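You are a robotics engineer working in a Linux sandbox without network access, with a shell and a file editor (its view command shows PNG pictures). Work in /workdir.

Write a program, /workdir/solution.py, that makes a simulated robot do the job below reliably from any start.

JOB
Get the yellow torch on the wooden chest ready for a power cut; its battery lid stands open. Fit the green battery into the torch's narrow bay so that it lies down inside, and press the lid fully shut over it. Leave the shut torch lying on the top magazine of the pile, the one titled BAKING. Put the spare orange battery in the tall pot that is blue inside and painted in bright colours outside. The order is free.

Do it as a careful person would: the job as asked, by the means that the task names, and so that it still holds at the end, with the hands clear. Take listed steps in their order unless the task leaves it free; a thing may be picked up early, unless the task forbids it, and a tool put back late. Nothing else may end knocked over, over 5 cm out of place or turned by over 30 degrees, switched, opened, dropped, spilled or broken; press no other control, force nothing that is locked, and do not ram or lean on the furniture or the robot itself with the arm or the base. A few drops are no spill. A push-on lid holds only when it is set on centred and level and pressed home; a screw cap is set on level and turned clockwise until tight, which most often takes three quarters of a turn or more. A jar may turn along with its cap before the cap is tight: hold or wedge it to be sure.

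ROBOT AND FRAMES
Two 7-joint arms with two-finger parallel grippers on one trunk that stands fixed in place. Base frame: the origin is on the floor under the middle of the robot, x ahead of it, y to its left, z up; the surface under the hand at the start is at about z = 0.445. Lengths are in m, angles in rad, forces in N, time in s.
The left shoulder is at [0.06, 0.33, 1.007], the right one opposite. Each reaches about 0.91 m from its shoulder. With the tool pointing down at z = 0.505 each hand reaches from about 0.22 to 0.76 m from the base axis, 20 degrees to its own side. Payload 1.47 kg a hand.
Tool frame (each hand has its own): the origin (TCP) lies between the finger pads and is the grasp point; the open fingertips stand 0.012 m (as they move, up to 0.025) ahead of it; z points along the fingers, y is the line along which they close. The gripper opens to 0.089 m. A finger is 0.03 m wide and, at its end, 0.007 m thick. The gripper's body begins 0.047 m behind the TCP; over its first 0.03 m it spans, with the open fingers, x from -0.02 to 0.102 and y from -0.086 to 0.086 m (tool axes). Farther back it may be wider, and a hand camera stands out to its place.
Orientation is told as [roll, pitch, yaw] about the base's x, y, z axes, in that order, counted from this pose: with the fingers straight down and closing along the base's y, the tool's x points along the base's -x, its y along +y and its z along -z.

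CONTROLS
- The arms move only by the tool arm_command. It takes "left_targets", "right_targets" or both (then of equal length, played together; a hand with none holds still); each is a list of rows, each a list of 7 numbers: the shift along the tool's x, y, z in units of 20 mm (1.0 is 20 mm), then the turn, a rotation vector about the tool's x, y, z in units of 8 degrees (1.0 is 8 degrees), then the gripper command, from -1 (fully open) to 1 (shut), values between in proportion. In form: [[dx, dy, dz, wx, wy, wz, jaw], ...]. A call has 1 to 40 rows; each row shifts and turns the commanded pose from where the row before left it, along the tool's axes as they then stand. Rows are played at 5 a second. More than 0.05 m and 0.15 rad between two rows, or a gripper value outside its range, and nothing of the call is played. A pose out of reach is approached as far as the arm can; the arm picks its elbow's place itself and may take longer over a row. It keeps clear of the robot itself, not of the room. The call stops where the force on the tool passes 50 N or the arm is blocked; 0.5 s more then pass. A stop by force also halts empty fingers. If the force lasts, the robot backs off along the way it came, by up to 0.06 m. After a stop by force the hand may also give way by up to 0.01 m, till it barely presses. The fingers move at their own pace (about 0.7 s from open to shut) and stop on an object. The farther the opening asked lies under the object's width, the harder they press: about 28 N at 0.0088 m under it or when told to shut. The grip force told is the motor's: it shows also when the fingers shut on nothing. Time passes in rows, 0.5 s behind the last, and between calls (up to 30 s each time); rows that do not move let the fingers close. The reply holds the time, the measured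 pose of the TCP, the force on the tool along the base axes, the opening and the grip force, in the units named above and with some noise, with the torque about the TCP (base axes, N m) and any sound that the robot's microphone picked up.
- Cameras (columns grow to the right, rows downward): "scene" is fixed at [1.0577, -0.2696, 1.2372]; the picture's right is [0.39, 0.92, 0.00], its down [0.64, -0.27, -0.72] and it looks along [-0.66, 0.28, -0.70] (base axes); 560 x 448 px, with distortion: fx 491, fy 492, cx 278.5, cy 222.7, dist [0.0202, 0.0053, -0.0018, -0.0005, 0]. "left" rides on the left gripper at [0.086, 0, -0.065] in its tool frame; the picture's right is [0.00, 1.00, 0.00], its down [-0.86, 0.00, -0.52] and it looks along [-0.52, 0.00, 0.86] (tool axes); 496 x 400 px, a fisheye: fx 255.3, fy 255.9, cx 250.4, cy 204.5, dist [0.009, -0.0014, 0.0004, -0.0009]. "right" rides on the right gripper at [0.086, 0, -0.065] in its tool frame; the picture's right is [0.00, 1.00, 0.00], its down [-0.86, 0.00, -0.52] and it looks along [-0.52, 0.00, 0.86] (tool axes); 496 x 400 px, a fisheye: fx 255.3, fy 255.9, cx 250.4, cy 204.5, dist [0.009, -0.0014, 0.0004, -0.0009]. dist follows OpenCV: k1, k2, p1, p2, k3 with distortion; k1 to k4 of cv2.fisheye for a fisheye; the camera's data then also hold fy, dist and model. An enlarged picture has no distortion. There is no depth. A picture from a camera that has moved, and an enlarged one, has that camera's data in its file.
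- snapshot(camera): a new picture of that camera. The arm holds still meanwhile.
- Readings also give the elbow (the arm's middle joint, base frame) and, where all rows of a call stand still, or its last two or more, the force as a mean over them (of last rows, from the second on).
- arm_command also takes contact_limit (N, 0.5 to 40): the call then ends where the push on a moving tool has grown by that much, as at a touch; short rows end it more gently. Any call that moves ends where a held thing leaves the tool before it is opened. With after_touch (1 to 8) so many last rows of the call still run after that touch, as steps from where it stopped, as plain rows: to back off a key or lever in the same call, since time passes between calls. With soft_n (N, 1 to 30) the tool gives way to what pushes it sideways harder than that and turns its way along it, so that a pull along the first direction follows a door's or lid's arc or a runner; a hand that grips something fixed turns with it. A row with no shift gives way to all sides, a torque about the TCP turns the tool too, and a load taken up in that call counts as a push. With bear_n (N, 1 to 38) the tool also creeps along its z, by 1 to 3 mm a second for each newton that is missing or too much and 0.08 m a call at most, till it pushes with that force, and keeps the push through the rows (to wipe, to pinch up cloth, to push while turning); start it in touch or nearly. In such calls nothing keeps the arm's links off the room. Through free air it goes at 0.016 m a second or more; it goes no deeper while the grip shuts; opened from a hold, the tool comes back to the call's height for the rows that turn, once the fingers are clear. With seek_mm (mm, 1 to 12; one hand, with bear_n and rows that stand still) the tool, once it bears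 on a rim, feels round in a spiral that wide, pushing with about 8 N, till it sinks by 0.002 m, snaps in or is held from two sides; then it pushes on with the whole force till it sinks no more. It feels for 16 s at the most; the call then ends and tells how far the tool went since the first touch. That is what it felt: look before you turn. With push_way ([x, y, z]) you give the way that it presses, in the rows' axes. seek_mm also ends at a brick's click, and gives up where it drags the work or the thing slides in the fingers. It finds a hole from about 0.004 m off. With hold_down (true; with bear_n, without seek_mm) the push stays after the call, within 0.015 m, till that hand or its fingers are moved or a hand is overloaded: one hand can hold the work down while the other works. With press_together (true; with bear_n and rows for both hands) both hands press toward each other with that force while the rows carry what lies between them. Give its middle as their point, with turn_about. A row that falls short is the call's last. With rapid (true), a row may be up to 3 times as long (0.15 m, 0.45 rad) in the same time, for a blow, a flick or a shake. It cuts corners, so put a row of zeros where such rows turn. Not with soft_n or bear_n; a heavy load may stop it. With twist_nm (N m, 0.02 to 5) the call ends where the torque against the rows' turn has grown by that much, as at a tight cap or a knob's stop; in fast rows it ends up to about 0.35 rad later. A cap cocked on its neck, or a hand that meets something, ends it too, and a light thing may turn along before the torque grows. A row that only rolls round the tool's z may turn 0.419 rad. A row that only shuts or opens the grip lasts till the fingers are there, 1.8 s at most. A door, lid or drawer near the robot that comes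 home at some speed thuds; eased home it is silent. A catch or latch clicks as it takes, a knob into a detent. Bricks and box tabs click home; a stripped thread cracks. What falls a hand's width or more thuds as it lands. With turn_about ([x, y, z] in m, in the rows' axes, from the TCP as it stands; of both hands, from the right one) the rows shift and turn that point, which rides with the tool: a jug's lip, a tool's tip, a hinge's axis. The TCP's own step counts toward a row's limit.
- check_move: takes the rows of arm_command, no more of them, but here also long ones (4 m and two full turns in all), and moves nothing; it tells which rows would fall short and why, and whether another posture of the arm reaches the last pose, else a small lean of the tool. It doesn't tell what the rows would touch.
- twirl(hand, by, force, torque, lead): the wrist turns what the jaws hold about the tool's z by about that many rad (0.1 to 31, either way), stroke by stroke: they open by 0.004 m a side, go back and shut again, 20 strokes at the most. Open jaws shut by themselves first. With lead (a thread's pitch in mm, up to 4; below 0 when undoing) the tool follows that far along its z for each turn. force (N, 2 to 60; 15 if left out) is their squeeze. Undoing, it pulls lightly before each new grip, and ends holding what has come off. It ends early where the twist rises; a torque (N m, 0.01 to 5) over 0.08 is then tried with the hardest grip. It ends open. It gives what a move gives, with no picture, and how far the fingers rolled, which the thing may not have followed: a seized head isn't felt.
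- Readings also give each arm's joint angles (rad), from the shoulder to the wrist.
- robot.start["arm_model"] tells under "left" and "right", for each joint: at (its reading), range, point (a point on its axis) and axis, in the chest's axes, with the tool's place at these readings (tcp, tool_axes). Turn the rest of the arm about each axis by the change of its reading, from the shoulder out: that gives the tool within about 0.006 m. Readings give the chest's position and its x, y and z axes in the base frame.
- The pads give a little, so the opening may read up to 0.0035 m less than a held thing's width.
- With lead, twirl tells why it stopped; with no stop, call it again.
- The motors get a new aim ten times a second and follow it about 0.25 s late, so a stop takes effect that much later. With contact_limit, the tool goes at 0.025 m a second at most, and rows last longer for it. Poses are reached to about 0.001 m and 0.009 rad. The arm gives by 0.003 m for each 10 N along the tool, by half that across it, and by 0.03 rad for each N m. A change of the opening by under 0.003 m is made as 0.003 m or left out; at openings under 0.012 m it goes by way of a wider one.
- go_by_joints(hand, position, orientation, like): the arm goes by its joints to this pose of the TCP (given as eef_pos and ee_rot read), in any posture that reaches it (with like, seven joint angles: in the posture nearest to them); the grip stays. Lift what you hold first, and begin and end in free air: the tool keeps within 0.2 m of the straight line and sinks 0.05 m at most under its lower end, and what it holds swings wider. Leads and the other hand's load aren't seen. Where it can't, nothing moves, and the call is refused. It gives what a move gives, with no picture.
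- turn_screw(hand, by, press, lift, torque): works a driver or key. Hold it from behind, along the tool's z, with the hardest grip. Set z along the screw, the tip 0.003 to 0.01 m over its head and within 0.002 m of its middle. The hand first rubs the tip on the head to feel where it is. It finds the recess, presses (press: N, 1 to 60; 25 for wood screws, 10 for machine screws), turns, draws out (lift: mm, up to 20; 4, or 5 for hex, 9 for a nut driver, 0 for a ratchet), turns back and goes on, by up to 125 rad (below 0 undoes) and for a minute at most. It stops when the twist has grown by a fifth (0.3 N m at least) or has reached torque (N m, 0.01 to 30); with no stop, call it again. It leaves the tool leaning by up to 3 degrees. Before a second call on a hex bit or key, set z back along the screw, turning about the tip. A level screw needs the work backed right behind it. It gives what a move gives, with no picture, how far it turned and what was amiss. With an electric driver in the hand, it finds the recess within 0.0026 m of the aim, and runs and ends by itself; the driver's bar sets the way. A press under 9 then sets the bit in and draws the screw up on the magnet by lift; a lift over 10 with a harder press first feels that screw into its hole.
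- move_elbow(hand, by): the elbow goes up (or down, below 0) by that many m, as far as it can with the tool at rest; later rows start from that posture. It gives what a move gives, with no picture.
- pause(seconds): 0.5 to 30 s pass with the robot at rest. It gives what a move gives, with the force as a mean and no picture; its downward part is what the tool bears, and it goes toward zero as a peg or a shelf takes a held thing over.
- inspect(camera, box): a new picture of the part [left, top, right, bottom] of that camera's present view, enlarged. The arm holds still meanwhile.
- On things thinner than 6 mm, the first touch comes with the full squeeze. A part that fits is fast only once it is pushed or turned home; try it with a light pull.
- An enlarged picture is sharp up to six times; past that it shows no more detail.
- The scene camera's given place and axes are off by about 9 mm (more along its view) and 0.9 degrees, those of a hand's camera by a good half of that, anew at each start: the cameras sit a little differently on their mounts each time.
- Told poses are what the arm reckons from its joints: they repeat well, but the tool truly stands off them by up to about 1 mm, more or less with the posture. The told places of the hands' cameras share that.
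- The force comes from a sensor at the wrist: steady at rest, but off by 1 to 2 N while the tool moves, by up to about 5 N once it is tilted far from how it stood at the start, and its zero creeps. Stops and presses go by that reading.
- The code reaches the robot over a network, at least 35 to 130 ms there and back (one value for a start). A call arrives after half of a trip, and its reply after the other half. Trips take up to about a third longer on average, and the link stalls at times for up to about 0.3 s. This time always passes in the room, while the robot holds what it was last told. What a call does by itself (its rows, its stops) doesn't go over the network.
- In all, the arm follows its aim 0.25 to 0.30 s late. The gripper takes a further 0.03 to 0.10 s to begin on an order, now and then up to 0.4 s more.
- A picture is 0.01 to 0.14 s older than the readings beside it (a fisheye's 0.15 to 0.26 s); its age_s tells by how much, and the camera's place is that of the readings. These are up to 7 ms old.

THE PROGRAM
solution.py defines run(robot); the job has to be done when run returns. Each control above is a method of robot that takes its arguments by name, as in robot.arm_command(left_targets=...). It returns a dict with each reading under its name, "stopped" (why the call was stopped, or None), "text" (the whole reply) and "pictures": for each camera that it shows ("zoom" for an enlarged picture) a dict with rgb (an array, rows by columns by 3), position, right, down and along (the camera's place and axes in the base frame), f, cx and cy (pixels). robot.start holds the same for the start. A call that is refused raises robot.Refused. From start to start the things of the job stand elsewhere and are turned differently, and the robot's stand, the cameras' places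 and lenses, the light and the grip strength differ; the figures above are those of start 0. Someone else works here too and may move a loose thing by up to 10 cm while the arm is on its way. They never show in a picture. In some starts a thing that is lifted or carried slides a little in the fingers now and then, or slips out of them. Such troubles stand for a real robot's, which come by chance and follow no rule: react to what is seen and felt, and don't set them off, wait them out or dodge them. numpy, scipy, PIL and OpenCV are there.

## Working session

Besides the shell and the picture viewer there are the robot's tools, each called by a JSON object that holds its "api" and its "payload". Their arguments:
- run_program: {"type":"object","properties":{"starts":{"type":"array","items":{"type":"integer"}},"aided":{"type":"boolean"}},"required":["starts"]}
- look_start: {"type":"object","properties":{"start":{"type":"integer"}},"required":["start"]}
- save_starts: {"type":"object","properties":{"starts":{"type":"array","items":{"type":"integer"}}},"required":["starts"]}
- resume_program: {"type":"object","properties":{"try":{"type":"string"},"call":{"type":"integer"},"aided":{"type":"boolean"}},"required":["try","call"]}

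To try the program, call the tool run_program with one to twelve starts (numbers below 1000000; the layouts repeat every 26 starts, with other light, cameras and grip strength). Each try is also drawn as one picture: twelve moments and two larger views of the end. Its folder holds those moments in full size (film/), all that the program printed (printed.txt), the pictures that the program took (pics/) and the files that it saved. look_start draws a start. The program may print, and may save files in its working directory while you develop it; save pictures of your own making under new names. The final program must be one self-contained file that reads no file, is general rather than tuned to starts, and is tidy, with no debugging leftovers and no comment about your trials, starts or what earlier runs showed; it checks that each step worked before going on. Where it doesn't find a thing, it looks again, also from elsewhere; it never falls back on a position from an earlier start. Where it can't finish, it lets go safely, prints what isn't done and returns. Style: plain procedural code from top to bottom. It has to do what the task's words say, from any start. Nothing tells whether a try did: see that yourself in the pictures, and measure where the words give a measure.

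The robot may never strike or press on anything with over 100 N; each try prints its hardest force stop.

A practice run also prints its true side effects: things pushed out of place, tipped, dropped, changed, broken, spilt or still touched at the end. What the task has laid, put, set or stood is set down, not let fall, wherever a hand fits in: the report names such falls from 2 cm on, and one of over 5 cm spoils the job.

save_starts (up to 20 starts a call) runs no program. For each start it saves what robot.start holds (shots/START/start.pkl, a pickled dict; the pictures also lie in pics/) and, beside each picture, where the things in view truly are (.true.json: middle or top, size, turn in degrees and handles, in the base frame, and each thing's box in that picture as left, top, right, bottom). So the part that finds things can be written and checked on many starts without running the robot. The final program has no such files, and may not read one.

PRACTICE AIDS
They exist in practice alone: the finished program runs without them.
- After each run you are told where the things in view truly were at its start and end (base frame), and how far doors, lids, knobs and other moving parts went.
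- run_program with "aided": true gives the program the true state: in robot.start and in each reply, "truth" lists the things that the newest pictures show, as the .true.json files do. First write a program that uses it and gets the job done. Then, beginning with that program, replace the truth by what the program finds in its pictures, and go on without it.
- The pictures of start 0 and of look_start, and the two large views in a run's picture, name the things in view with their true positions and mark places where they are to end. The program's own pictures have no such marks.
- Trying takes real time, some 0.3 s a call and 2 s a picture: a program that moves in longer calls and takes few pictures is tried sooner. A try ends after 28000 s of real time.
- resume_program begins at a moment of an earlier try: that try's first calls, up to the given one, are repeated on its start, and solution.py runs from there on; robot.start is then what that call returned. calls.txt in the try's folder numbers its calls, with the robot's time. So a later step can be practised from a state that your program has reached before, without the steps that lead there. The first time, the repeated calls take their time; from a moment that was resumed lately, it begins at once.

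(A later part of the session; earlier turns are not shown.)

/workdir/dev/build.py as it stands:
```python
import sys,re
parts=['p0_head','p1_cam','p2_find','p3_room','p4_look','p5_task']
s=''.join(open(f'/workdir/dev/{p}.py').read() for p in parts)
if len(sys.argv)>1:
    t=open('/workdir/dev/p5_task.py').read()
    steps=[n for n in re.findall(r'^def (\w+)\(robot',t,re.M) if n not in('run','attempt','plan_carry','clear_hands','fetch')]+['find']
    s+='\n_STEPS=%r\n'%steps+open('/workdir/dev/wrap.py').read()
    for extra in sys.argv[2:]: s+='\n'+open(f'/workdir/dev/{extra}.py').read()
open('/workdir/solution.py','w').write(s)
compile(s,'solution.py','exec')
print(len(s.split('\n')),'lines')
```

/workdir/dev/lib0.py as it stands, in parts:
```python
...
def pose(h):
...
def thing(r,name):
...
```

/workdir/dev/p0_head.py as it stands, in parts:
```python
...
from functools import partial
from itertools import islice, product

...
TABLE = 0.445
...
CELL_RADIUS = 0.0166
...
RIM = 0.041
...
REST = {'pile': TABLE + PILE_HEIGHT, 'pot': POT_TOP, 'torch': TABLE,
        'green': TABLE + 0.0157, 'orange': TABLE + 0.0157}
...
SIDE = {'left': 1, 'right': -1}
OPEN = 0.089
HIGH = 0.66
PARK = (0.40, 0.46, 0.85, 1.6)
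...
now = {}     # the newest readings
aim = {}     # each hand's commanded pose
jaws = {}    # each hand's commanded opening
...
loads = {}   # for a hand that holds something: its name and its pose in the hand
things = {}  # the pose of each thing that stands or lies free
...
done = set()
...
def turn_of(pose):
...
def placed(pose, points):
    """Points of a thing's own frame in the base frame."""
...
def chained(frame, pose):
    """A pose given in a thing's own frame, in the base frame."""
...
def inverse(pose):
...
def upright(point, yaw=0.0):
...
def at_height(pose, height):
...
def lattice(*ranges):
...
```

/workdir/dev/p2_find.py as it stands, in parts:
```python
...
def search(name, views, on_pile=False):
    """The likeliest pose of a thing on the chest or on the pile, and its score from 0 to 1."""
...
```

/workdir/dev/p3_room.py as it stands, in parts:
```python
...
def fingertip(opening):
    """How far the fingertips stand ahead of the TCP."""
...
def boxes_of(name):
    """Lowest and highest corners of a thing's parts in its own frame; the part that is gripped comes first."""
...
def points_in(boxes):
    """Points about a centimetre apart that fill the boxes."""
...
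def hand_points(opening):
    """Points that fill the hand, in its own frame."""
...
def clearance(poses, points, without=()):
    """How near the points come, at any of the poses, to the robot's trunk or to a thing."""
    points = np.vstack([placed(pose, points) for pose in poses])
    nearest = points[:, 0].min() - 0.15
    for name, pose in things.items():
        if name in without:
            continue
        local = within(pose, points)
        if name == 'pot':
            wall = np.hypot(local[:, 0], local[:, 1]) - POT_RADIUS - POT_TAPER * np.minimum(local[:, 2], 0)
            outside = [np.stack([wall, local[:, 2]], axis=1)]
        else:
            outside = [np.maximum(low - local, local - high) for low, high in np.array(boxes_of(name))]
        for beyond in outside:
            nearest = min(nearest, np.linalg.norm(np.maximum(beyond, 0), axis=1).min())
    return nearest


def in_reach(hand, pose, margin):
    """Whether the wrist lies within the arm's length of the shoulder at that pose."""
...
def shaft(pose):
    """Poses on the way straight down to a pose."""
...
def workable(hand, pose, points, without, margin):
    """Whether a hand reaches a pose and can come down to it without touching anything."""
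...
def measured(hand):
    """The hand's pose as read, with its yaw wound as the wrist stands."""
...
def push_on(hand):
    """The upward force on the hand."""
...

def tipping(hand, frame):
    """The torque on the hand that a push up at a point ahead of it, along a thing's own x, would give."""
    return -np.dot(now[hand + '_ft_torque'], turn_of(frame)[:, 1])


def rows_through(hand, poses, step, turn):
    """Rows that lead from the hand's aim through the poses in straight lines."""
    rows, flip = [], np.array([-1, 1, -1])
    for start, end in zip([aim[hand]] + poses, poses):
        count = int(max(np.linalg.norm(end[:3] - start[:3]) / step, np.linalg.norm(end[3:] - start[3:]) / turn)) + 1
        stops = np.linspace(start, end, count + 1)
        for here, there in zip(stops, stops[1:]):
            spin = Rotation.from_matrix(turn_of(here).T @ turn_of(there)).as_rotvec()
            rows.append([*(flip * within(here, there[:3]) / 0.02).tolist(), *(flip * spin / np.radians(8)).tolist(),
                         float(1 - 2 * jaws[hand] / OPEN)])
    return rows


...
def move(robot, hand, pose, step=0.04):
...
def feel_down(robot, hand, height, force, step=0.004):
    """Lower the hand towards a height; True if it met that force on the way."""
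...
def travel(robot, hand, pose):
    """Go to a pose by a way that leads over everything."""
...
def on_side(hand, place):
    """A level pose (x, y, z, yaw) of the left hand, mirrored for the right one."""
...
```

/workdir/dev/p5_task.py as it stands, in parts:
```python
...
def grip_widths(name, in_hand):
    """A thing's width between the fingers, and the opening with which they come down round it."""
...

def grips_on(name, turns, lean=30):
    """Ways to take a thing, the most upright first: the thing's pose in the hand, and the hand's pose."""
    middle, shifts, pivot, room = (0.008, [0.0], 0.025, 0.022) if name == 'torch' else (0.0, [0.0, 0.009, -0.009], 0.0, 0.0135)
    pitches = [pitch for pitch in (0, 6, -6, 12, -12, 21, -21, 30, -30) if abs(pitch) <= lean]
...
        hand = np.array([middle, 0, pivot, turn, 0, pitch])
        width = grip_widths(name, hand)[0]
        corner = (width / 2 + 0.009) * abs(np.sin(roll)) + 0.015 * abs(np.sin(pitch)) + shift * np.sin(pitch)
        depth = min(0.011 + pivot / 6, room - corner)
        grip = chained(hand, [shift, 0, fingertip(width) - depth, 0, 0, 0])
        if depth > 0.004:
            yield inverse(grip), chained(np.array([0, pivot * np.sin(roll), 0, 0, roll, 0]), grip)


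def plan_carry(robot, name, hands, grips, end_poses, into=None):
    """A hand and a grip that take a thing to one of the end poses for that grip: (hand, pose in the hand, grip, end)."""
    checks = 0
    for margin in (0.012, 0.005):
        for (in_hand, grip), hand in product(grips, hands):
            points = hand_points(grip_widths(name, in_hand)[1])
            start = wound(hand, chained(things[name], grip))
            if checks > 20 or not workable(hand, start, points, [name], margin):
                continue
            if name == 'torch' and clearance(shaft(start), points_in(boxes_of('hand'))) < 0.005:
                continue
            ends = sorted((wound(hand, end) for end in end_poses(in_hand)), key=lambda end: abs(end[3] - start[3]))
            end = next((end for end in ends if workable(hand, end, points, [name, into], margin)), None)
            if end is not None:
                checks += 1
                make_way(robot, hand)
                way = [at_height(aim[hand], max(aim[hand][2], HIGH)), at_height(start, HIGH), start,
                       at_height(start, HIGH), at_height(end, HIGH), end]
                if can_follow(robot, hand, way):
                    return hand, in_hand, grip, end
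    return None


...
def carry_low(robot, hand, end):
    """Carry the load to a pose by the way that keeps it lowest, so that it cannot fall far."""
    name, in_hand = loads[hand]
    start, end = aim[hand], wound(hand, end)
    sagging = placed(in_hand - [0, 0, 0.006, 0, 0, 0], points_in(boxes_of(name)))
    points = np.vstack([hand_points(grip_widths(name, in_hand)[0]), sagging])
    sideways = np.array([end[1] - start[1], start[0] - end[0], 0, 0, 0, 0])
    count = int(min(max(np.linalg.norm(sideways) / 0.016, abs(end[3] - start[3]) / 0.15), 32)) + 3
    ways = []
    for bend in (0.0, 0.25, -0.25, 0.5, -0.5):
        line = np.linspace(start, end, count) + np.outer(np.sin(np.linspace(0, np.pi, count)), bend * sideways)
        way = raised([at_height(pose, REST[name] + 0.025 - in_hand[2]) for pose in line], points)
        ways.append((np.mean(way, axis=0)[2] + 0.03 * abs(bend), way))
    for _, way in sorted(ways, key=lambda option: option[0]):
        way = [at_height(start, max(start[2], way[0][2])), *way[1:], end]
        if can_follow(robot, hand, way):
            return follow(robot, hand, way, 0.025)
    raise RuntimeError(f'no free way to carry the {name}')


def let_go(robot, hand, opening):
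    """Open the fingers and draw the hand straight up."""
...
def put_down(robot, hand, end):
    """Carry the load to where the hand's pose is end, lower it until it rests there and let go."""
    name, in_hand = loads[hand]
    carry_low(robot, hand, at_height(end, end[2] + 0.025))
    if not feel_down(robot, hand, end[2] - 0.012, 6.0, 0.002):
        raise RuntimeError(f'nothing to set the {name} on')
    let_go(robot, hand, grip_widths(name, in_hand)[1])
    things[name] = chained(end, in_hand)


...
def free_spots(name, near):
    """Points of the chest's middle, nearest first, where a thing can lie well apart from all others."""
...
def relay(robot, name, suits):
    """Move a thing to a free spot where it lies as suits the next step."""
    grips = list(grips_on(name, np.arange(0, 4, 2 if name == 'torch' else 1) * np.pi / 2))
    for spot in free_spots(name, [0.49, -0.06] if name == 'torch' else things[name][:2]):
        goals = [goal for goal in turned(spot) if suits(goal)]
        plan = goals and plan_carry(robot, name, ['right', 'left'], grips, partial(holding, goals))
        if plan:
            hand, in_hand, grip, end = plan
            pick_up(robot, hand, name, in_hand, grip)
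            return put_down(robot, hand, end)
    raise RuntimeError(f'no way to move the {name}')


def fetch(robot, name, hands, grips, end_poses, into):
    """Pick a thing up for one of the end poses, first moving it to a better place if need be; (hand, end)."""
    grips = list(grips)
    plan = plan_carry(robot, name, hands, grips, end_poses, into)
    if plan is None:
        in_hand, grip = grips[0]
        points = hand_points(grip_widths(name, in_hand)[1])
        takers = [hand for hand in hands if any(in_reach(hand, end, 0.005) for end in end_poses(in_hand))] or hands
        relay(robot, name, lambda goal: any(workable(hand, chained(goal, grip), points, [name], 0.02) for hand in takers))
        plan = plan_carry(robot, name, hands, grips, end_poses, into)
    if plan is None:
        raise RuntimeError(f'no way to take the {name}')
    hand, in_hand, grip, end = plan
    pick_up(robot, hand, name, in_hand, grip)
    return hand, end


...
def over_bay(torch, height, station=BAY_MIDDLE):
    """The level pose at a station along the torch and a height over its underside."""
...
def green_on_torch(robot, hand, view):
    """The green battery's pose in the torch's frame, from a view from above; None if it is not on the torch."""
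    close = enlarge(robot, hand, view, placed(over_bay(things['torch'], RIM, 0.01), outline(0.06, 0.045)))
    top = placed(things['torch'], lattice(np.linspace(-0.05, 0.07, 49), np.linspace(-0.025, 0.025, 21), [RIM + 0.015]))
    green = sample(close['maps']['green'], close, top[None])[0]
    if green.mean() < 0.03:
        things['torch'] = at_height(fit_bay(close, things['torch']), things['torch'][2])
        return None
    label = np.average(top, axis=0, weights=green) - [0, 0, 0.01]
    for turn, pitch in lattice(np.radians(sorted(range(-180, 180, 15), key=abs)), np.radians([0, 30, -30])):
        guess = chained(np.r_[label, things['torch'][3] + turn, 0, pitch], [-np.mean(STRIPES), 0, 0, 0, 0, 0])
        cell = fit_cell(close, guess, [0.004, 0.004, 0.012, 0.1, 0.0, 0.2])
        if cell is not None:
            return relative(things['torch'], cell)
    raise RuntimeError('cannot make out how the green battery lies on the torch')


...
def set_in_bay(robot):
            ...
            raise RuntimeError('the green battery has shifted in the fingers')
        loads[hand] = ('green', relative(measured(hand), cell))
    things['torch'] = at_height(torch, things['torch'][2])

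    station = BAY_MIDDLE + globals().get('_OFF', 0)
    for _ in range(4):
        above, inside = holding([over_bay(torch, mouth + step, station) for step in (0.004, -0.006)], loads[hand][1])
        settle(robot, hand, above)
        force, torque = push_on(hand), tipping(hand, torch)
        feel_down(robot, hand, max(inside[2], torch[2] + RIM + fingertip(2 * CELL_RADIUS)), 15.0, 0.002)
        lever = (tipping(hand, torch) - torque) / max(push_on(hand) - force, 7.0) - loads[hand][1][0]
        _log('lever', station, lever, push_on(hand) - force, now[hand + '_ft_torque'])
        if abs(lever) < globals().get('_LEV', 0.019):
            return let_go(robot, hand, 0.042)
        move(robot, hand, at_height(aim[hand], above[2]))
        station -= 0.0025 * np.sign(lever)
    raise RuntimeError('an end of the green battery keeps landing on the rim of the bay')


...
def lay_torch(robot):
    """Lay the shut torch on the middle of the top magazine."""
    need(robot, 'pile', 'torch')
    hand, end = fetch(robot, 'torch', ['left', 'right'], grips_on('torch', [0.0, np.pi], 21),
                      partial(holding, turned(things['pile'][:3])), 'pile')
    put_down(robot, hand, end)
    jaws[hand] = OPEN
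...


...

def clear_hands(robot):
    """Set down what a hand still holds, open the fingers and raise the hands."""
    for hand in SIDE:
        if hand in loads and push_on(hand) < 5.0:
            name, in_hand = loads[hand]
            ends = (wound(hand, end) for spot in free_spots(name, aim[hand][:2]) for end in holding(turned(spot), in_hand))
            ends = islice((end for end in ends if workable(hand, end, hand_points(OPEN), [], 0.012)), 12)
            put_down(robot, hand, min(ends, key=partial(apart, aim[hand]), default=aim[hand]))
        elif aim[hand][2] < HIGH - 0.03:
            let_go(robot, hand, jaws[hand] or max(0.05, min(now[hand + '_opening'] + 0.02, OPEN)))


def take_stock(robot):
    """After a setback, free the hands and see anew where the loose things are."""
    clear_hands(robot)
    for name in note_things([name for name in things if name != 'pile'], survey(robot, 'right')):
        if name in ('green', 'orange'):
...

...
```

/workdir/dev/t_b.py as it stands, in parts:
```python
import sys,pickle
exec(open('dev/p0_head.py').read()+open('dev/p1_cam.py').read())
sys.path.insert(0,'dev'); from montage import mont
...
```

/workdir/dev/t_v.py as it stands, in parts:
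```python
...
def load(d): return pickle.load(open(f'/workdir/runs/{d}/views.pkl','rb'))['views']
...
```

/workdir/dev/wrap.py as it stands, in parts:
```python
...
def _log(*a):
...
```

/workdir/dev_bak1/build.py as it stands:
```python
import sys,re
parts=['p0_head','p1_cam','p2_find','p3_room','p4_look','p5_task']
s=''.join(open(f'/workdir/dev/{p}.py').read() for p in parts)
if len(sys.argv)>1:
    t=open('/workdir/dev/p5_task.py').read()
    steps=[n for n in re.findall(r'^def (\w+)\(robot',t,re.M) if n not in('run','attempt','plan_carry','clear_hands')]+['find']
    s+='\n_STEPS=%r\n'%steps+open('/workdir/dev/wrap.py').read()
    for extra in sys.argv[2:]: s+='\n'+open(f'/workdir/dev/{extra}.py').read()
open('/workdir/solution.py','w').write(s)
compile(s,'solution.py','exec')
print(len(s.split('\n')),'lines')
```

{"api": "run_program", "payload": {"starts": [3,4,7,9], "aided": true}}

```text
start 3: the program ran to its end; ended at 109 s after 129 calls; force stops 0; side effects: cell is still touched; picture: runs/016_start3/film.png
truly, at the start (base frame, m): rechargeable battery middle [0.551, -0.036, 0.461], turned 98.0 degrees; battery bay of the torch top [0.48, 0.115, 0.45], turned 80.0 degrees; battery lid of the torch middle [0.432, 0.123, 0.532], turned to 100.0 degrees (shut 0.0, open 100.0); torch middle [0.5, 0.111, 0.473], turned 80.0 degrees; magazine middle [0.535, 0.364, 0.479], turned 91.0 degrees; rechargeable battery middle [0.584, -0.165, 0.461], turned -167.0 degrees; painted pot middle [0.457, -0.181, 0.52], turned 4.0 degrees; torch switch middle [0.538, 0.105, 0.51], turned to -0.0 degrees (shut 0.0, open 50.0); magazine middle [0.535, 0.359, 0.471], turned 98.0 degrees; magazine middle [0.535, 0.357, 0.464], turned 90.0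 degrees; magazine middle [0.535, 0.364, 0.456], turned 96.0 degrees; magazine middle [0.535, 0.36, 0.449], turned 94.0 degrees; chest lid middle [0.59, 0.24, 0.428], turned to -0.0 degrees (shut 0.0, open 98.0)
truly, at the end (base frame, m): rechargeable battery middle [0.423, 0.02, 0.467], turned 91.0 degrees; battery bay of the torch top [0.48, 0.115, 0.45], turned 80.0 degrees; battery lid of the torch middle [0.432, 0.123, 0.532], turned to 100.0 degrees (shut 0.0, open 100.0); torch middle [0.5, 0.111, 0.473], turned 80.0 degrees; magazine middle [0.535, 0.364, 0.479], turned 91.0 degrees; rechargeable battery middle [0.584, -0.165, 0.461], turned -167.0 degrees; painted pot middle [0.457, -0.181, 0.52], turned 4.0 degrees; torch switch middle [0.538, 0.105, 0.51], turned to -0.0 degrees (shut 0.0, open 50.0); chest lid middle [0.59, 0.24, 0.428], turned to -0.0 degrees (shut 0.0, open 98.0); magazine middle [0.535, 0.357, 0.464], turned 90.0 degrees; magazine middle [0.535, 0.359, 0.471], turned 98.0 degrees; magazine middle [0.535, 0.36, 0.449], turned 94.0 degrees; magazine middle [0.535, 0.364, 0.456], turned 96.0 degrees; tv remote power key middle [0.432, 0.62, 0.466], slid to -0.0 (shut 0.0, open 0.002); tv remote channel up key middle [0.468, 0.62, 0.466], slid to -0.0 (shut 0.0, open 0.002); tv remote mute key middle [0.502, 0.62, 0.466], slid to -0.0 (shut 0.0, open 0.002)
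truly, parts that move: battery lid of the torch turns from 0 (shut) to 100 (open) degrees: 100 at the start, 100 to 100 on the way, 100 at the end; torch switch turns from 0 (shut) to 50 (open) degrees: -0 at the start, -0 to -0 on the way, -0 at the end; chest lid turns from 0 (shut) to 98 (open) degrees: -0 at the start, -0 to -0 on the way, -0 at the end; tv remote power key slides from 0 (shut) to 2 (open) mm: -0 at the start, -0 to -0 on the way, -0 at the end; tv remote channel up key slides from 0 (shut) to 2 (open) mm: -0 at the start, -0 to -0 on the way, -0 at the end; tv remote mute key slides from 0 (shut) to 2 (open) mm: -0 at the start, -0 to -0 on the way, -0 at the end
take_stock: no free way to carry the green
take_stock: no free way to carry the green
take_stock: no free way to carry the green
take_stock: no free way to carry the green
take_stock: no free way to carry the green
take_stock: no free way to carry the green
take_stock: no free way to carry the green

start 4: the program ran to its end; ended at 408 s after 314 calls; force stops 0; side effects: none; picture: runs/016_start4/film.png
truly, at the start (base frame, m): rechargeable battery middle [0.582, -0.124, 0.461], turned -91.0 degrees; battery bay of the torch top [0.488, 0.015, 0.45], turned 139.0 degrees; battery lid of the torch middle [0.456, -0.022, 0.532], turned to 100.0 degrees (shut 0.0, open 100.0); torch middle [0.501, 0.03, 0.473], turned 139.0 degrees; magazine middle [0.524, 0.294, 0.479], turned 91.0 degrees; rechargeable battery middle [0.551, -0.204, 0.461], turned -31.0 degrees; painted pot middle [0.304, 0.046, 0.52], turned -88.0 degrees; magazine middle [0.524, 0.289, 0.471], turned 98.0 degrees; magazine middle [0.524, 0.287, 0.464], turned 90.0 degrees; magazine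 middle [0.524, 0.294, 0.456], turned 96.0 degrees; magazine middle [0.524, 0.29, 0.449], turned 94.0 degrees; torch switch middle [0.526, 0.06, 0.51], turned to -0.0 degrees (shut 0.0, open 50.0); chest lid middle [0.49, 0.24, 0.428], turned to -0.0 degrees (shut 0.0, open 98.0)
truly, at the end (base frame, m): rechargeable battery middle [0.56, -0.078, 0.461], turned -179.0 degrees; battery bay of the torch top [0.488, -0.004, 0.45], turned 142.0 degrees; battery lid of the torch middle [0.458, -0.043, 0.532], turned to 100.0 degrees (shut 0.0, open 100.0); torch middle [0.5, 0.012, 0.473], turned 142.0 degrees; magazine middle [0.524, 0.294, 0.479], turned 91.0 degrees; rechargeable battery middle [0.551, -0.204, 0.461], turned -31.0 degrees; painted pot middle [0.304, 0.046, 0.52], turned -88.0 degrees; torch switch middle [0.524, 0.042, 0.51], turned to -0.0 degrees (shut 0.0, open 50.0); tv remote power key middle [0.421, 0.55, 0.466], slid to -0.0 (shut 0.0, open 0.002); tv remote channel up key middle [0.457, 0.55, 0.466], slid to -0.0 (shut 0.0, open 0.002); tv remote mute key middle [0.491, 0.55, 0.466], slid to -0.0 (shut 0.0, open 0.002); tv remote middle [0.509, 0.55, 0.455], turned 90.0 degrees; disc player remote play key middle [0.441, 0.64, 0.466], slid to -0.0 (shut 0.0, open 0.002); chest lid middle [0.49, 0.24, 0.428], turned to -0.0 degrees (shut 0.0, open 98.0); disc player remote stop key middle [0.477, 0.64, 0.466], slid to -0.0 (shut 0.0, open 0.002); magazine middle [0.524, 0.289, 0.471], turned 98.0 degrees
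truly, parts that move: battery lid of the torch turns from 0 (shut) to 100 (open) degrees: 100 at the start, 99.9 to 100 on the way, 100 at the end; torch switch turns from 0 (shut) to 50 (open) degrees: -0 at the start, -0 to -0 on the way, -0 at the end; chest lid turns from 0 (shut) to 98 (open) degrees: -0 at the start, -0 to -0 on the way, -0 at the end; tv remote channel up key slides from 0 (shut) to 2 (open) mm: -0 at the start, -0 to -0 on the way, -0 at the end; tv remote mute key slides from 0 (shut) to 2 (open) mm: -0 at the start, -0 to -0 on the way, -0 at the end; tv remote power key slides from 0 (shut) to 2 (open) mm: -0 at the start, -0 to -0 on the way, -0 at the end; disc player remote play key slides from 0 (shut) to 2 (open) mm: -0 at the start, -0 to -0 on the way, -0 at the end; disc player remote stop key slides from 0 (shut) to 2 (open) mm: -0 at the start, -0 to -0 on the way, -0 at the end

start 7: the program ran to its end; ended at 281 s after 209 calls; force stops 0; side effects: none; picture: runs/016_start7/film.png
truly, at the start (base frame, m): rechargeable battery middle [0.607, -0.115, 0.461], turned 67.0 degrees; battery bay of the torch top [0.439, 0.034, 0.45], turned 15.0 degrees; battery lid of the torch middle [0.426, 0.081, 0.532], turned to 100.0 degrees (shut 0.0, open 100.0); torch middle [0.444, 0.015, 0.473], turned 15.0 degrees; magazine middle [0.535, 0.305, 0.479], turned 91.0 degrees; rechargeable battery middle [0.452, -0.292, 0.461], turned 158.0 degrees; painted pot middle [0.633, -0.236, 0.52], turned -112.0 degrees; magazine middle [0.535, 0.3, 0.471], turned 98.0 degrees; magazine middle [0.535, 0.298, 0.464], turned 90.0 degrees; torch switch middle [0.454, -0.023, 0.51], turned to -0.0 degrees (shut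 0.0, open 50.0); magazine middle [0.535, 0.305, 0.456], turned 96.0 degrees; magazine middle [0.535, 0.301, 0.449], turned 94.0 degrees
truly, at the end (base frame, m): rechargeable battery middle [0.443, 0.037, 0.466], turned 12.0 degrees; battery bay of the torch top [0.444, 0.037, 0.45], turned 11.0 degrees; battery lid of the torch middle [0.434, 0.085, 0.532], turned to 100.0 degrees (shut 0.0, open 100.0); torch middle [0.448, 0.018, 0.473], turned 11.0 degrees; magazine middle [0.535, 0.305, 0.479], turned 91.0 degrees; rechargeable battery middle [0.452, -0.292, 0.461], turned 158.0 degrees; painted pot middle [0.633, -0.236, 0.52], turned -112.0 degrees; torch switch middle [0.455, -0.02, 0.51], turned to -0.0 degrees (shut 0.0, open 50.0); chest lid middle [0.59, 0.14, 0.428], turned to -0.0 degrees (shut 0.0, open 98.0); magazine middle [0.535, 0.3, 0.471], turned 98.0 degrees; magazine middle [0.535, 0.298, 0.464], turned 90.0 degrees; magazine middle [0.535, 0.305, 0.456], turned 96.0 degrees; magazine middle [0.535, 0.301, 0.449], turned 94.0 degrees; tv remote power key middle [0.432, 0.561, 0.466], slid to -0.0 (shut 0.0, open 0.002); tv remote channel up key middle [0.468, 0.561, 0.466], slid to -0.0 (shut 0.0, open 0.002); tv remote mute key middle [0.502, 0.561, 0.466], slid to -0.0 (shut 0.0, open 0.002)
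truly, parts that move: battery lid of the torch turns from 0 (shut) to 100 (open) degrees: 100 at the start, 100 to 100 on the way, 100 at the end; torch switch turns from 0 (shut) to 50 (open) degrees: -0 at the start, -0 to -0 on the way, -0 at the end; chest lid turns from 0 (shut) to 98 (open) degrees: -0 at the start, -0 to -0 on the way, -0 at the end; tv remote channel up key slides from 0 (shut) to 2 (open) mm: -0 at the start, -0 to -0 on the way, -0 at the end; tv remote power key slides from 0 (shut) to 2 (open) mm: -0 at the start, -0 to -0 on the way, -0 at the end; tv remote mute key slides from 0 (shut) to 2 (open) mm: -0 at the start, -0 to -0 on the way, -0 at the end; disc player remote play key slides from 0 (shut) to 2 (open) mm: -0 at the start, -0 to -0 on the way, -0 at the end; disc player remote stop key slides from 0 (shut) to 2 (open) mm: -0 at the start, -0 to -0 on the way, -0 at the end

start 9: the program ran to its end; ended at 377 s after 217 calls; force stops 0; side effects: none; picture: runs/016_start9/film.png
truly, at the start (base frame, m): rechargeable battery middle [0.714, -0.212, 0.461], turned -144.0 degrees; battery bay of the torch top [0.566, -0.076, 0.45], turned 82.0 degrees; battery lid of the torch middle [0.518, -0.069, 0.532], turned to 100.0 degrees (shut 0.0, open 100.0); torch middle [0.586, -0.078, 0.473], turned 82.0 degrees; magazine middle [0.447, 0.194, 0.479], turned 91.0 degrees; rechargeable battery middle [0.596, -0.301, 0.461], turned -86.0 degrees; painted pot middle [0.35, -0.088, 0.52], turned -83.0 degrees; magazine middle [0.447, 0.189, 0.471], turned 98.0 degrees; magazine middle [0.447, 0.187, 0.464], turned 90.0 degrees; magazine middle [0.447, 0.194, 0.456], turned 96.0 degrees; chest lid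 middle [0.54, 0.14, 0.428], turned to -0.0 degrees (shut 0.0, open 98.0); magazine middle [0.447, 0.19, 0.449], turned 94.0 degrees; torch switch middle [0.624, -0.084, 0.51], turned to -0.0 degrees (shut 0.0, open 50.0)
truly, at the end (base frame, m): rechargeable battery middle [0.595, -0.139, 0.461], turned 107.0 degrees; battery bay of the torch top [0.566, -0.075, 0.45], turned 82.0 degrees; battery lid of the torch middle [0.518, -0.069, 0.532], turned to 100.0 degrees (shut 0.0, open 100.0); torch middle [0.586, -0.078, 0.473], turned 82.0 degrees; magazine middle [0.447, 0.194, 0.479], turned 91.0 degrees; rechargeable battery middle [0.596, -0.301, 0.461], turned -86.0 degrees; painted pot middle [0.35, -0.088, 0.52], turned -83.0 degrees; torch switch middle [0.624, -0.083, 0.51], turned to -0.0 degrees (shut 0.0, open 50.0); chest lid middle [0.54, 0.14, 0.428], turned to -0.0 degrees (shut 0.0, open 98.0); magazine middle [0.447, 0.189, 0.471], turned 98.0 degrees; magazine middle [0.447, 0.187, 0.464], turned 90.0 degrees; magazine middle [0.447, 0.194, 0.456], turned 96.0 degrees; magazine middle [0.447, 0.19, 0.449], turned 94.0 degrees; tv remote mute key middle [0.414, 0.45, 0.466], slid to -0.0 (shut 0.0, open 0.002); tv remote channel up key middle [0.38, 0.45, 0.466], slid to -0.0 (shut 0.0, open 0.002); tv remote power key middle [0.344, 0.45, 0.466], slid to -0.0 (shut 0.0, open 0.002)
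truly, parts that move: battery lid of the torch turns from 0 (shut) to 100 (open) degrees: 100 at the start, 100 to 100 on the way, 100 at the end; chest lid turns from 0 (shut) to 98 (open) degrees: -0 at the start, -0 to -0 on the way, -0 at the end; torch switch turns from 0 (shut) to 50 (open) degrees: -0 at the start, -0 to -0 on the way, -0 at the end; tv remote mute key slides from 0 (shut) to 2 (open) mm: -0 at the start, -0 to -0 on the way, -0 at the end; tv remote channel up key slides from 0 (shut) to 2 (open) mm: -0 at the start, -0 to -0 on the way, -0 at the end; tv remote power key slides from 0 (shut) to 2 (open) mm: -0 at the start, -0 to -0 on the way, -0 at the end; disc player remote stop key slides from 0 (shut) to 2 (open) mm: -0 at the start, -0 to -0 on the way, -0 at the end; disc player remote eject key slides from 0 (shut) to 2 (open) mm: -0 at the start, -0 to -0 on the way, -0 at the end
```

```bash
cd /workdir; for s in 3 4 7 9; do echo S$s; grep 'CASE\|lever\|RESULT\|FAIL\|weight' runs/016_start$s/log.txt | sed -E 's/ +/ /g; s/ p\[[^ ]* [^ ]* [^ ]*//; s/, / /g; s/([0-9]\.[0-9]{4})[0-9]+/\1/g; s/np\.//g' | cut -c1-200 | uniq -f1 | head -$([ $s = 3 ] && echo 7 || echo 30); done; grep -m2 'check:' runs/016_start3/log.txt | cut -c1-330; grep -m1 -B5 'no free way' runs/016_start3/log.txt | cut -c1-150 | grep -v check
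```

```text
S3
 45.4 CASE 0.006
 77.1 lever 0.0260 0.0293 8.4 [-0.04 0.26 0.05]
 84.4 RESULT ('[23.9 0.7 42.1 | -0.9 0.5 -43.8]' False_) r[0.477 0.115 0.482]/80.0/41 lid 100.0 t[0.5 0.111 0.473]/80.0/0 r[0.584 -0.165 0.461]/-167.0/0
 95.2 weight 1.1
 106.2 FAIL2 nothing to set the green on
 106.2 CASE -0.006
 106.2 FAIL2 the right hand finds no way
S4
 46.2 CASE 0.006
 88.4 lever 0.0260 0.0172 6.3999 [-0.05 0.13 -0.04]
 95.6 RESULT ('[27.4 1.9 38.7 | 3.2 0.0 -45.0]' False_) r[0.485 0.01 0.482]/143.0/44 lid 100.0 t[0.501 0.03 0.473]/139.0/0 r[0.551 -0.204 0.461]/-31.0/0
 106.1 weight 0.9
 120.0 CASE -0.006
 149.4 lever 0.014 -0.0242 9.7 [0.13 -0.16 0.03]
 156.8 RESULT ('[23.9 3.4 27.6 | -3.6 0.0 27.7]' False_) r[0.497 0.012 0.482]/160.0/47 lid 100.0 t[0.506 0.029 0.473]/143.0/0 r[0.551 -0.204 0.461]/-31.0/0
 167.8 weight 0.9
 187.2 CASE (0.03 -0.007 0.008)
 199.0 FAIL1 the green has moved
 204.8 RESULT False r[0.583 -0.069 0.461]/29.0/36 lid 100.0 t[0.508 0.026 0.473]/143.0/0 r[0.551 -0.204 0.461]/-31.0/0
 204.8 CASE (0.085 -0.005 0.005)
 241.1 FAIL1 dropped
 243.5 RESULT ('[25.8 1.5 22.7 | -13.0 0.0 26.5]' False_) r[0.498 0.009 0.482]/177.0/65 lid 100.0 t[0.507 0.024 0.473]/144.0/0 r[0.551 -0.204 0.461]/-31.0/0
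 255.9 weight 1.0
 273.1 CASE (0.03 -0.001 -0.002)
 283.5 FAIL1 the green has moved
 288.4 RESULT False r[0.575 -0.084 0.461]/60.0/36 lid 100.0 t[0.51 0.021 0.473]/142.0/0 r[0.551 -0.204 0.461]/-31.0/0
 288.4 CASE (0.03 0.029 -0.023)
 320.5 FAIL1 dropped
 323.3 RESULT ('[28.1 -20.3 55.6 | 1.7 0.0 -1.2]' False_) r[0.467 0.003 0.503]/144.0/36 lid 99.9 t[0.498 0.009 0.473]/143.0/0 r[0.551 -0.204 0.461]/-31.0/0
 333.8 weight 1.0
 348.7 CASE (0.085 0.016 0.001)
 379.5 FAIL1 dropped
 382.3 RESULT ('[21.9 1.0 39.2 | -3.1 1.8 -40.3]' False_) r[0.486 -0.005 0.481]/114.0/49 lid 100.0 t[0.499 0.011 0.473]/142.0/0 r[0.551 -0.204 0.461]/-31.0/0
 393.0 weight 1.3
S7
 45.2 CASE 0.006
 78.2 lever 0.0260 0.0184 8.1 [0.14 0.15 0.04]
 85.9 RESULT ('[23.3 -0.1 35.0 | 0.2 0.0 -39.5]' False_) r[0.439 0.036 0.482]/15.0/40 lid 100.0 t[0.444 0.015 0.473]/15.0/0 r[0.452 -0.292 0.461]/158.0/0
 96.2 weight 0.9
 115.6 CASE -0.006
 160.2 lever 0.014 -0.0150 9.8 [-0.22 0.04 -0.04]
 174.7 RESULT ('[18.0 0.8 40.7 | 1.0 0.6 40.4]' False_) r[0.44 0.032 0.482]/16.0/40 lid 100.0 t[0.444 0.015 0.473]/14.0/0 r[0.452 -0.292 0.461]/158.0/0
 185.6 weight 1.1
 199.9 CASE (0.085 0.007 -0.008)
 213.5 FAIL1 the fingers met something beside the green
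 220.6 RESULT False r[0.572 0.076 0.461]/24.0/0 lid 100.0 t[0.444 0.015 0.473]/14.0/0 r[0.452 -0.292 0.461]/158.0/0
 220.6 CASE (0.085 -0.001 0.009)
 256.2 FAIL1 dropped
 266.6 RESULT ('[21.5 2.6 47.2 | -0.2 0.0 0.9]' True_) r[0.443 0.037 0.494]/11.0/25 lid 100.0 t[0.448 0.018 0.473]/11.0/0 r[0.452 -0.292 0.461]/158.0/0
 280.7 RESULT gap -0.0012
S9
 47.7 CASE 0.006
 78.7 FAIL1 the green slipped out of the fingers
 87.8 RESULT False r[0.62 -0.191 0.461]/155.0/0 lid 100.0 t[0.586 -0.078 0.473]/82.0/0 r[0.596 -0.301 0.461]/-86.0/0
 87.8 CASE -0.006
 140.5 lever 0.014 -0.0151 11.6 [0.01 -0.15 -0.03]
 148.1 RESULT ('[23.3 0.4 29.3 | -0.9 0.0 27.3]' False_) r[0.567 -0.076 0.481]/80.0/39 lid 100.0 t[0.586 -0.078 0.473]/82.0/0 r[0.596 -0.301 0.461]/-86.0/0
 159.4 weight 1.1
 175.2 CASE (0.03 -0.016 0.028)
 205.7 FAIL1 dropped
 208.9 RESULT False r[0.595 -0.139 0.461]/107.0/0 lid 100.0 t[0.586 -0.078 0.473]/82.0/0 r[0.596 -0.301 0.461]/-86.0/0
 208.9 CASE (0.03 -0.001 -0.003)
 233.7 FAIL1 no way to move the green
 268.6 RESULT False r[0.595 -0.139 0.461]/107.0/0 lid 100.0 t[0.586 -0.078 0.473]/82.0/0 r[0.596 -0.301 0.461]/-86.0/0
 268.6 CASE (0.085 0.0 0.003)
 271.7 FAIL1 no way to move the green
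 304.4 RESULT False r[0.595 -0.139 0.461]/107.0/0 lid 100.0 t[0.586 -0.078 0.473]/82.0/0 r[0.596 -0.301 0.461]/-86.0/0
 304.4 CASE (0.03 -0.016 0.011)
 307.5 FAIL1 no way to move the green
 340.2 RESULT False r[0.595 -0.139 0.461]/107.0/0 lid 100.0 t[0.586 -0.078 0.473]/82.0/0 r[0.596 -0.301 0.461]/-86.0/0
 340.2 CASE (0.085 0.002 0.0)
 343.3 FAIL1 no way to move the green
 376.1 RESULT False r[0.595 -0.139 0.461]/107.0/0 lid 100.0 t[0.586 -0.078 0.473]/82.0/0 r[0.596 -0.301 0.461]/-86.0/0
 106.2    #83 check: right hand would fall short: row 4, 5 (row 4: the arm would meet the robot's body; short by 0.007 m and 0.0 rad; no clear posture reaches the last pose from here; it does with the tool turned by [-0.14, 0.192, -0.122] rad about the base axes)
 106.2    #84 check: right hand would fall short: row 4, 5 (row 4: the arm would meet the robot's body; short by 0.008 m and 0.0 rad; no clear posture reaches the last pose from here; it does with the tool turned by [-0.14, 0.192, -0.122] rad about the base axes)
 106.2 !! carry_low no free way to carry the green
```

```bash
cd /workdir && sed -n '/ 95.2 weight/,/106.2 CASE/p' runs/016_start3/log.txt | cut -c1-200 | head -7; sed -n '/199.9 CASE/,/213.5 FAIL/p' runs/016_start7/log.txt | grep -v 'search \(pot\|or\|torch\)\|==' | sed -E 's/ +/ /g' | cut -c1-190 | tail -13; python - <<'E'
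import re,glob,numpy as np
for f in sorted(glob.glob('/workdir/runs/01[56]*/log.txt')):
    L=open(f).read().split('\n')
    for i,l in enumerate(L):
        if ' lever ' in l:
            p=L[i-1]; q=L[i-2]
            g=lambda p:np.array(eval(re.search(r'F (\[.*?\])',p).group(1)))
            yaw=np.radians(float(re.search(r'\| (\S+)',p).group(1))); F=g(p)-g(q); Fx=F[0]*np.cos(yaw)+F[1]*np.sin(yaw)
            st,lev,dF=map(float,l.split()[2:5]); tq=lev*max(dF,3 if '015' in f else 7)
            print(f[14:24],'st %.4f F %.1f Fx %.1f tq %.3f lever %.4f corr %.4f'%(st,dF,Fx,tq,tq/dF,(tq-0.03*Fx)/dF), re.search(r'\[\S+ \S+ (\S+)',p).group(1), 'STOP' in p.upper())
E
```

```text
  95.2 weight 1.1
  96.5    #79 r n4 [460.7 117.7 564.1 | -190.2 0.1 0.0] F [0.0, 0.0, -1.0] w 0.0328 
  96.5 == put_down right
  96.5 == carry_low right
 101.0    #81 r n16 [389.9 19.9 495.1 | -179.9 -0.8 43.6] F [-0.3, -0.3, -0.6] w 0.0328 
 106.2    #82 r n19 [390.3 20.3 479.8 | -179.9 -0.7 43.7] F [0.1, -0.4, -0.5] w 0.0328 
 106.2 !! put_down nothing to set the green on
 206.2 #149 r n6 [559.4 19.7 660.1 | -240.1 4.8 -0.1] F [-0.4, 0.2, 0.0] w 0.0887 
 207.3 #151 truth r[0.559, 0.023, 0.461]/29.0/0 lid 100.0 t[0.444, 0.015, 0.473]/14.0/0 r[0.452, -0.292, 0.461]/158.0/0 p[0.633, -0.236, 0.52]/-112.0/0
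 207.3 search green 1 0.96 [559.7 23.5 460.7 | 118.6 0.0 0.0] err(0.1 -0.8 -0.3 | -0.4) tilt 0 0.1s
 209.1 #152 r n4 [561.6 25.3 534.2 | -241.2 5.0 0.0] F [-0.1, 0.2, 0.1] w 0.05 
 210.2 #154 truth r[0.559, 0.023, 0.461]/29.0/0 lid 100.0 t[0.444, 0.015, 0.473]/14.0/0 r[0.452, -0.292, 0.461]/158.0/0 p[0.633, -0.236, 0.52]/-112.0/0
 210.2 search green 1 0.96 [559.5 22.8 460.7 | 117.7 0.0 0.0] err(-0.4 -0.4 -0.3 | -1.3) tilt 0 0.1s
 210.2 fit pale 1.00 [557.7 23.1 460.3 | 119.4 0.0 0.0] change [1.1 1.4 -0.4 | 1.8 0.0 0.0] err(0.7 1.1 -0.7 | 0.4) tilt 0
 211.4 #156 r n1 [559.6 24.6 519.0 | -240.7 5.0 0.0] F [-0.1, 0.1, -0.1] w 0.05 
 213.5 #157 r n12 [559.9 24.4 500.6 | -240.7 4.9 0.0] F [-0.4, -0.1, 1.6] w 0.05 stopped in row 8 (right hand): the force on the tool changed by as much as was asked; the 
 213.5 !! grasp the fingers met something beside the green
 213.5 !! pick_up the fingers met something beside the green
 213.5 !! set_in_bay the fingers met something beside the green
 213.5 FAIL1 the fingers met something beside the green
015_start3 st 0.0200 F 4.9 Fx -0.2 tq 0.039 lever 0.0080 corr 0.0091 513.7 False
015_start4 st 0.0200 F 6.9 Fx 2.1 tq -0.098 lever -0.0142 corr -0.0235 515.5 False
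015_start7 st 0.0200 F 10.0 Fx -0.6 tq 0.014 lever 0.0014 corr 0.0033 514.3 False
015_start7 st 0.0250 F 8.6 Fx -1.0 tq 0.256 lever 0.0298 corr 0.0333 516.0 False
015_start7 st 0.0225 F 8.8 Fx -0.9 tq 0.224 lever 0.0254 corr 0.0286 515.5 False
015_start7 st 0.0200 F 4.1 Fx -0.2 tq -0.070 lever -0.0171 corr -0.0155 513.3 False
015_start7 st 0.0225 F 3.9 Fx 1.0 tq -0.024 lever -0.0061 corr -0.0142 512.3 False
015_start7 st 0.0150 F 8.1 Fx 0.5 tq -0.212 lever -0.0262 corr -0.0282 514.5 False
015_start7 st 0.0175 F 3.9 Fx 0.2 tq -0.024 lever -0.0061 corr -0.0073 511.8 False
016_start3 st 0.0260 F 8.4 Fx 1.4 tq 0.247 lever 0.0294 corr 0.0244 516.1 False
016_start4 st 0.0260 F 6.4 Fx 0.3 tq 0.121 lever 0.0189 corr 0.0175 515.7 False
016_start4 st 0.0140 F 9.7 Fx 3.4 tq -0.235 lever -0.0242 corr -0.0346 513.6 False
016_start7 st 0.0260 F 8.1 Fx -0.9 tq 0.150 lever 0.0185 corr 0.0216 514.9 False
016_start7 st 0.0140 F 9.8 Fx 2.7 tq -0.147 lever -0.0150 corr -0.0231 514.2 False
016_start9 st 0.0140 F 11.6 Fx 3.3 tq -0.175 lever -0.0151 corr -0.0237 517.3 False
```

```bash
cd /workdir && python - <<'E'
def sub(f,a,b,n=1):
    s=open(f).read(); assert a in s,(f,a); open(f,'w').write(s.replace(a,b,n))
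P='dev/p5_task.py'
s=open('dev/p3_room.py').read()
a=s.index('def tipping'); b=s.index('def rows_through')
s=s[:a]+'''def torque_about(hand, point):
    """The torque on the hand about a point."""
    return now[hand + '_ft_torque'] - np.cross(point - measured(hand)[:3], now[hand + '_ft_force'])


'''+s[b:]
open('dev/p3_room.py','w').write(s)
s=open(P).read()
a=s.index("        force, torque = push_on(hand), tipping"); b=s.index("        move(robot, hand, at_height(aim[hand], above[2]))")
s=s[:a]+'''        middle = over_bay(torch, RIM, station)[:3]
        force, torque = push_on(hand), torque_about(hand, middle)
        feel_down(robot, hand, max(inside[2], torch[2] + RIM + fingertip(2 * CELL_RADIUS)), 15.0, 0.002)
        lever = (torque - torque_about(hand, middle)) @ turn_of(torch)[:, 1] / max(push_on(hand) - force, 7.0)
        _log('lever', station, lever, push_on(hand) - force)
        if abs(lever) < globals().get('_LEV', 0.015):
            return let_go(robot, hand, 0.042)
'''+s[b:]
a=s.index("def grips_on"); b=s.index("def plan_carry")
s=s[:a]+'''def grips_on(name, turns, lean=35):
    """Ways to take a thing, the most upright first: the thing's pose in the hand, and the hand's pose."""
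    middle, shifts, pivot, room = (0.008, [0.0], 0.025, 0.022) if name == 'torch' else (0.0, [0.0, 0.009, -0.009], 0.0, 0.0135)
    pitches = [pitch for pitch in (0, 6, -6, 12, -12, 22, -22, 35, -35) if abs(pitch) <= lean]
    ways = lattice(shifts, turns, np.radians([0, 5, -5, 10, -10, 14, -14]), np.radians(pitches))
    effort = np.abs(ways[:, 2:]) @ [1.0, 1.1] + 0.3 * np.abs(np.sin(ways[:, 1])) + 30 * np.abs(ways[:, 0])
    grips = []
    for shift, turn, roll, pitch in ways[np.argsort(effort, kind='stable')]:
        hand = np.array([middle, 0, pivot, turn, 0, pitch])
        width = grip_widths(name, hand)[0]
        corner = (width / 2 + 0.009) * abs(np.sin(roll)) + 0.015 * abs(np.sin(pitch)) + shift * np.sin(pitch)
        depth = min(0.011 + pivot / 6, (room - corner) / np.cos(pitch))
        grip = chained(hand, [shift, 0, fingertip(width) - depth, 0, 0, 0])
        if depth > 0.004:
            grips.append((inverse(grip), chained(np.array([0, pivot * np.sin(roll), 0, 0, roll, 0]), grip)))
    return grips


'''+s[b:]
s=s.replace("    grips = list(grips)\n","").replace("grips = list(grips_on(name, np.arange(0, 4, 2 if name == 'torch' else 1) * np.pi / 2))","grips = grips_on(name, np.arange(0, 4, 2 if name == 'torch' else 1) * np.pi / 2, 22 if name == 'torch' else 35)").replace("[0.0, np.pi], 21)","[0.0, np.pi], 22)")
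s=s.replace("""    raise RuntimeError(f'no free way to carry the {name}')
""","""    return travel(robot, hand, end)
""")
a=s.index("def clear_hands"); b=s.index("def take_stock")
s=s[:a]+'''def clear_hands(robot):
    """Set down what a hand still holds on a free spot, open the fingers and raise the hands."""
    for hand in SIDE:
        if hand in loads and push_on(hand) < 5.0:
            name, in_hand = loads[hand]
            lowest = placed(chained(aim[hand], in_hand), points_in(boxes_of(name)))[:, 2].min()
            height = TABLE + aim[hand][2] - lowest
            ends = (np.r_[spot[:2], height, aim[hand][3] + turn, aim[hand][4:]]
                    for spot in free_spots(name, aim[hand][:2]) for turn in (0.0, 0.8, -0.8))
            put_down(robot, hand, next((end for end in ends if workable(hand, end, hand_points(OPEN), [], 0.012)),
                                       at_height(aim[hand], height)))
        elif aim[hand][2] < HIGH - 0.03:
            let_go(robot, hand, jaws[hand] or np.clip(now[hand + '_opening'] + 0.02, 0.05, OPEN))


'''+s[b:]
s=s.replace("for turn, pitch in lattice(np.radians(sorted(range(-180, 180, 15), key=abs)), np.radians([0, 30, -30])):","for turn, pitch in lattice(np.radians(sorted(range(-180, 180, 15), key=abs)), np.radians([0, 40, -40])):")
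s=s.replace("""    if not feel_down(robot, hand, end[2] - 0.012, 6.0, 0.002):""","""    if not feel_down(robot, hand, end[2] - 0.025, 6.0, 0.002):""")
open(P,'w').write(s)
sub('dev/p0_head.py',"import islice, product","import product")
sub('dev/p3_room.py','''    nearest = points[:, 0].min() - 0.15
''','''    nearest = points[:, 0].min() - 0.15 if points[:, 2].min() > TABLE - 0.004 else 0.0
''')
sub('dev/p3_room.py',"to the robot's trunk or to a thing.","to the robot's trunk or to a thing; 0 if under the chest's top.")
E
cat > dev/t_plan.py <<'E'
import sys,json,time
exec(''.join(open(f'/workdir/dev/{f}.py').read() for f in ('p0_head','p1_cam','p2_find','p3_room','p4_look','p5_task')))
def f(p): return '[' + ' '.join('%.0f' % (v * 1000) for v in p[:3]) + '|' + ' '.join('%.0f' % np.degrees(v) for v in p[3:]) + ']'
can_follow=lambda *a: True
make_way=lambda *a: None
def layout(s):
    th={}
    for c in ['scene','left','right']:
        for t in json.load(open(f'/workdir/shots/{s}/pics/000_{c}.true.json'))['things']: th[(t['name'],tuple(t.get('centre',t.get('top'))))]=t
    T={}
    b=['green','orange']
    for t in th.values():
        n={'magazine':'pile','painted pot':'pot','torch':'torch'}.get(t['name'])
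        if t['name']=='rechargeable battery': n=b.pop()
        if n=='pile' and t['centre'][2]<.478: continue
        if n: T[n]=upright([*t['centre'][:2],REST[n]],np.radians(t['yaw']+90))
    return T
def reset(T):
    things.clear(); things.update(T); done.clear(); loads.clear()
    for h in SIDE: aim[h]=on_side(h,PARK); jaws[h]=OPEN
def graspable(name,turns):
    for in_hand,grip in G[turns]:
        pts=hand_points(grip_widths(name,in_hand)[1]); st=chained(things[name],grip)
        if any(in_reach(h,st,.005) for h in SIDE) and clearance(shaft(st),pts,[name])>.005: return True
    return False
G={2:grips_on('green',[0,np.pi]),4:grips_on('green',np.arange(4)*np.pi/2)}
def crowded(rng,s,other,gap):
    T=layout(s); T.pop('orange'); reset(T); body=points_in(boxes_of('green'))*[1,1,.5]
    while True:
        p=upright([*(T[other][:2]+rng.uniform(-.2,.2,2)),REST['green']],rng.uniform(0,6.3))
        c=clearance([p],body,['green'])
        if 0.0005<c<gap and clearance([p],body,['green',other])>c and p[0]>.25: things['green']=p; return p
if __name__=='__main__':
  rng=np.random.default_rng(0); print(len(G[2]),len(G[4]))
  for other in ('torch','pot','pile'):
    for gap in (.005,.03):
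        t=time.time(); r=[]
        for i in range(39):
            crowded(rng,i%13,other,gap); r.append(graspable('green',4))
        print(other,gap,np.mean(r).round(2),'%.0fs'%(time.time()-t))
E
python dev/t_plan.py; sed -i 's/^    _log(.weight.*\n//' dev/p5_task.py; python dev/build.py dev
```

```text
278 464
torch 0.005 0.67 17s
torch 0.03 0.69 14s
pot 0.005 0.36 36s
pot 0.03 0.64 23s
pile 0.005 0.87 9s
pile 0.03 0.85 8s
1338 lines
```

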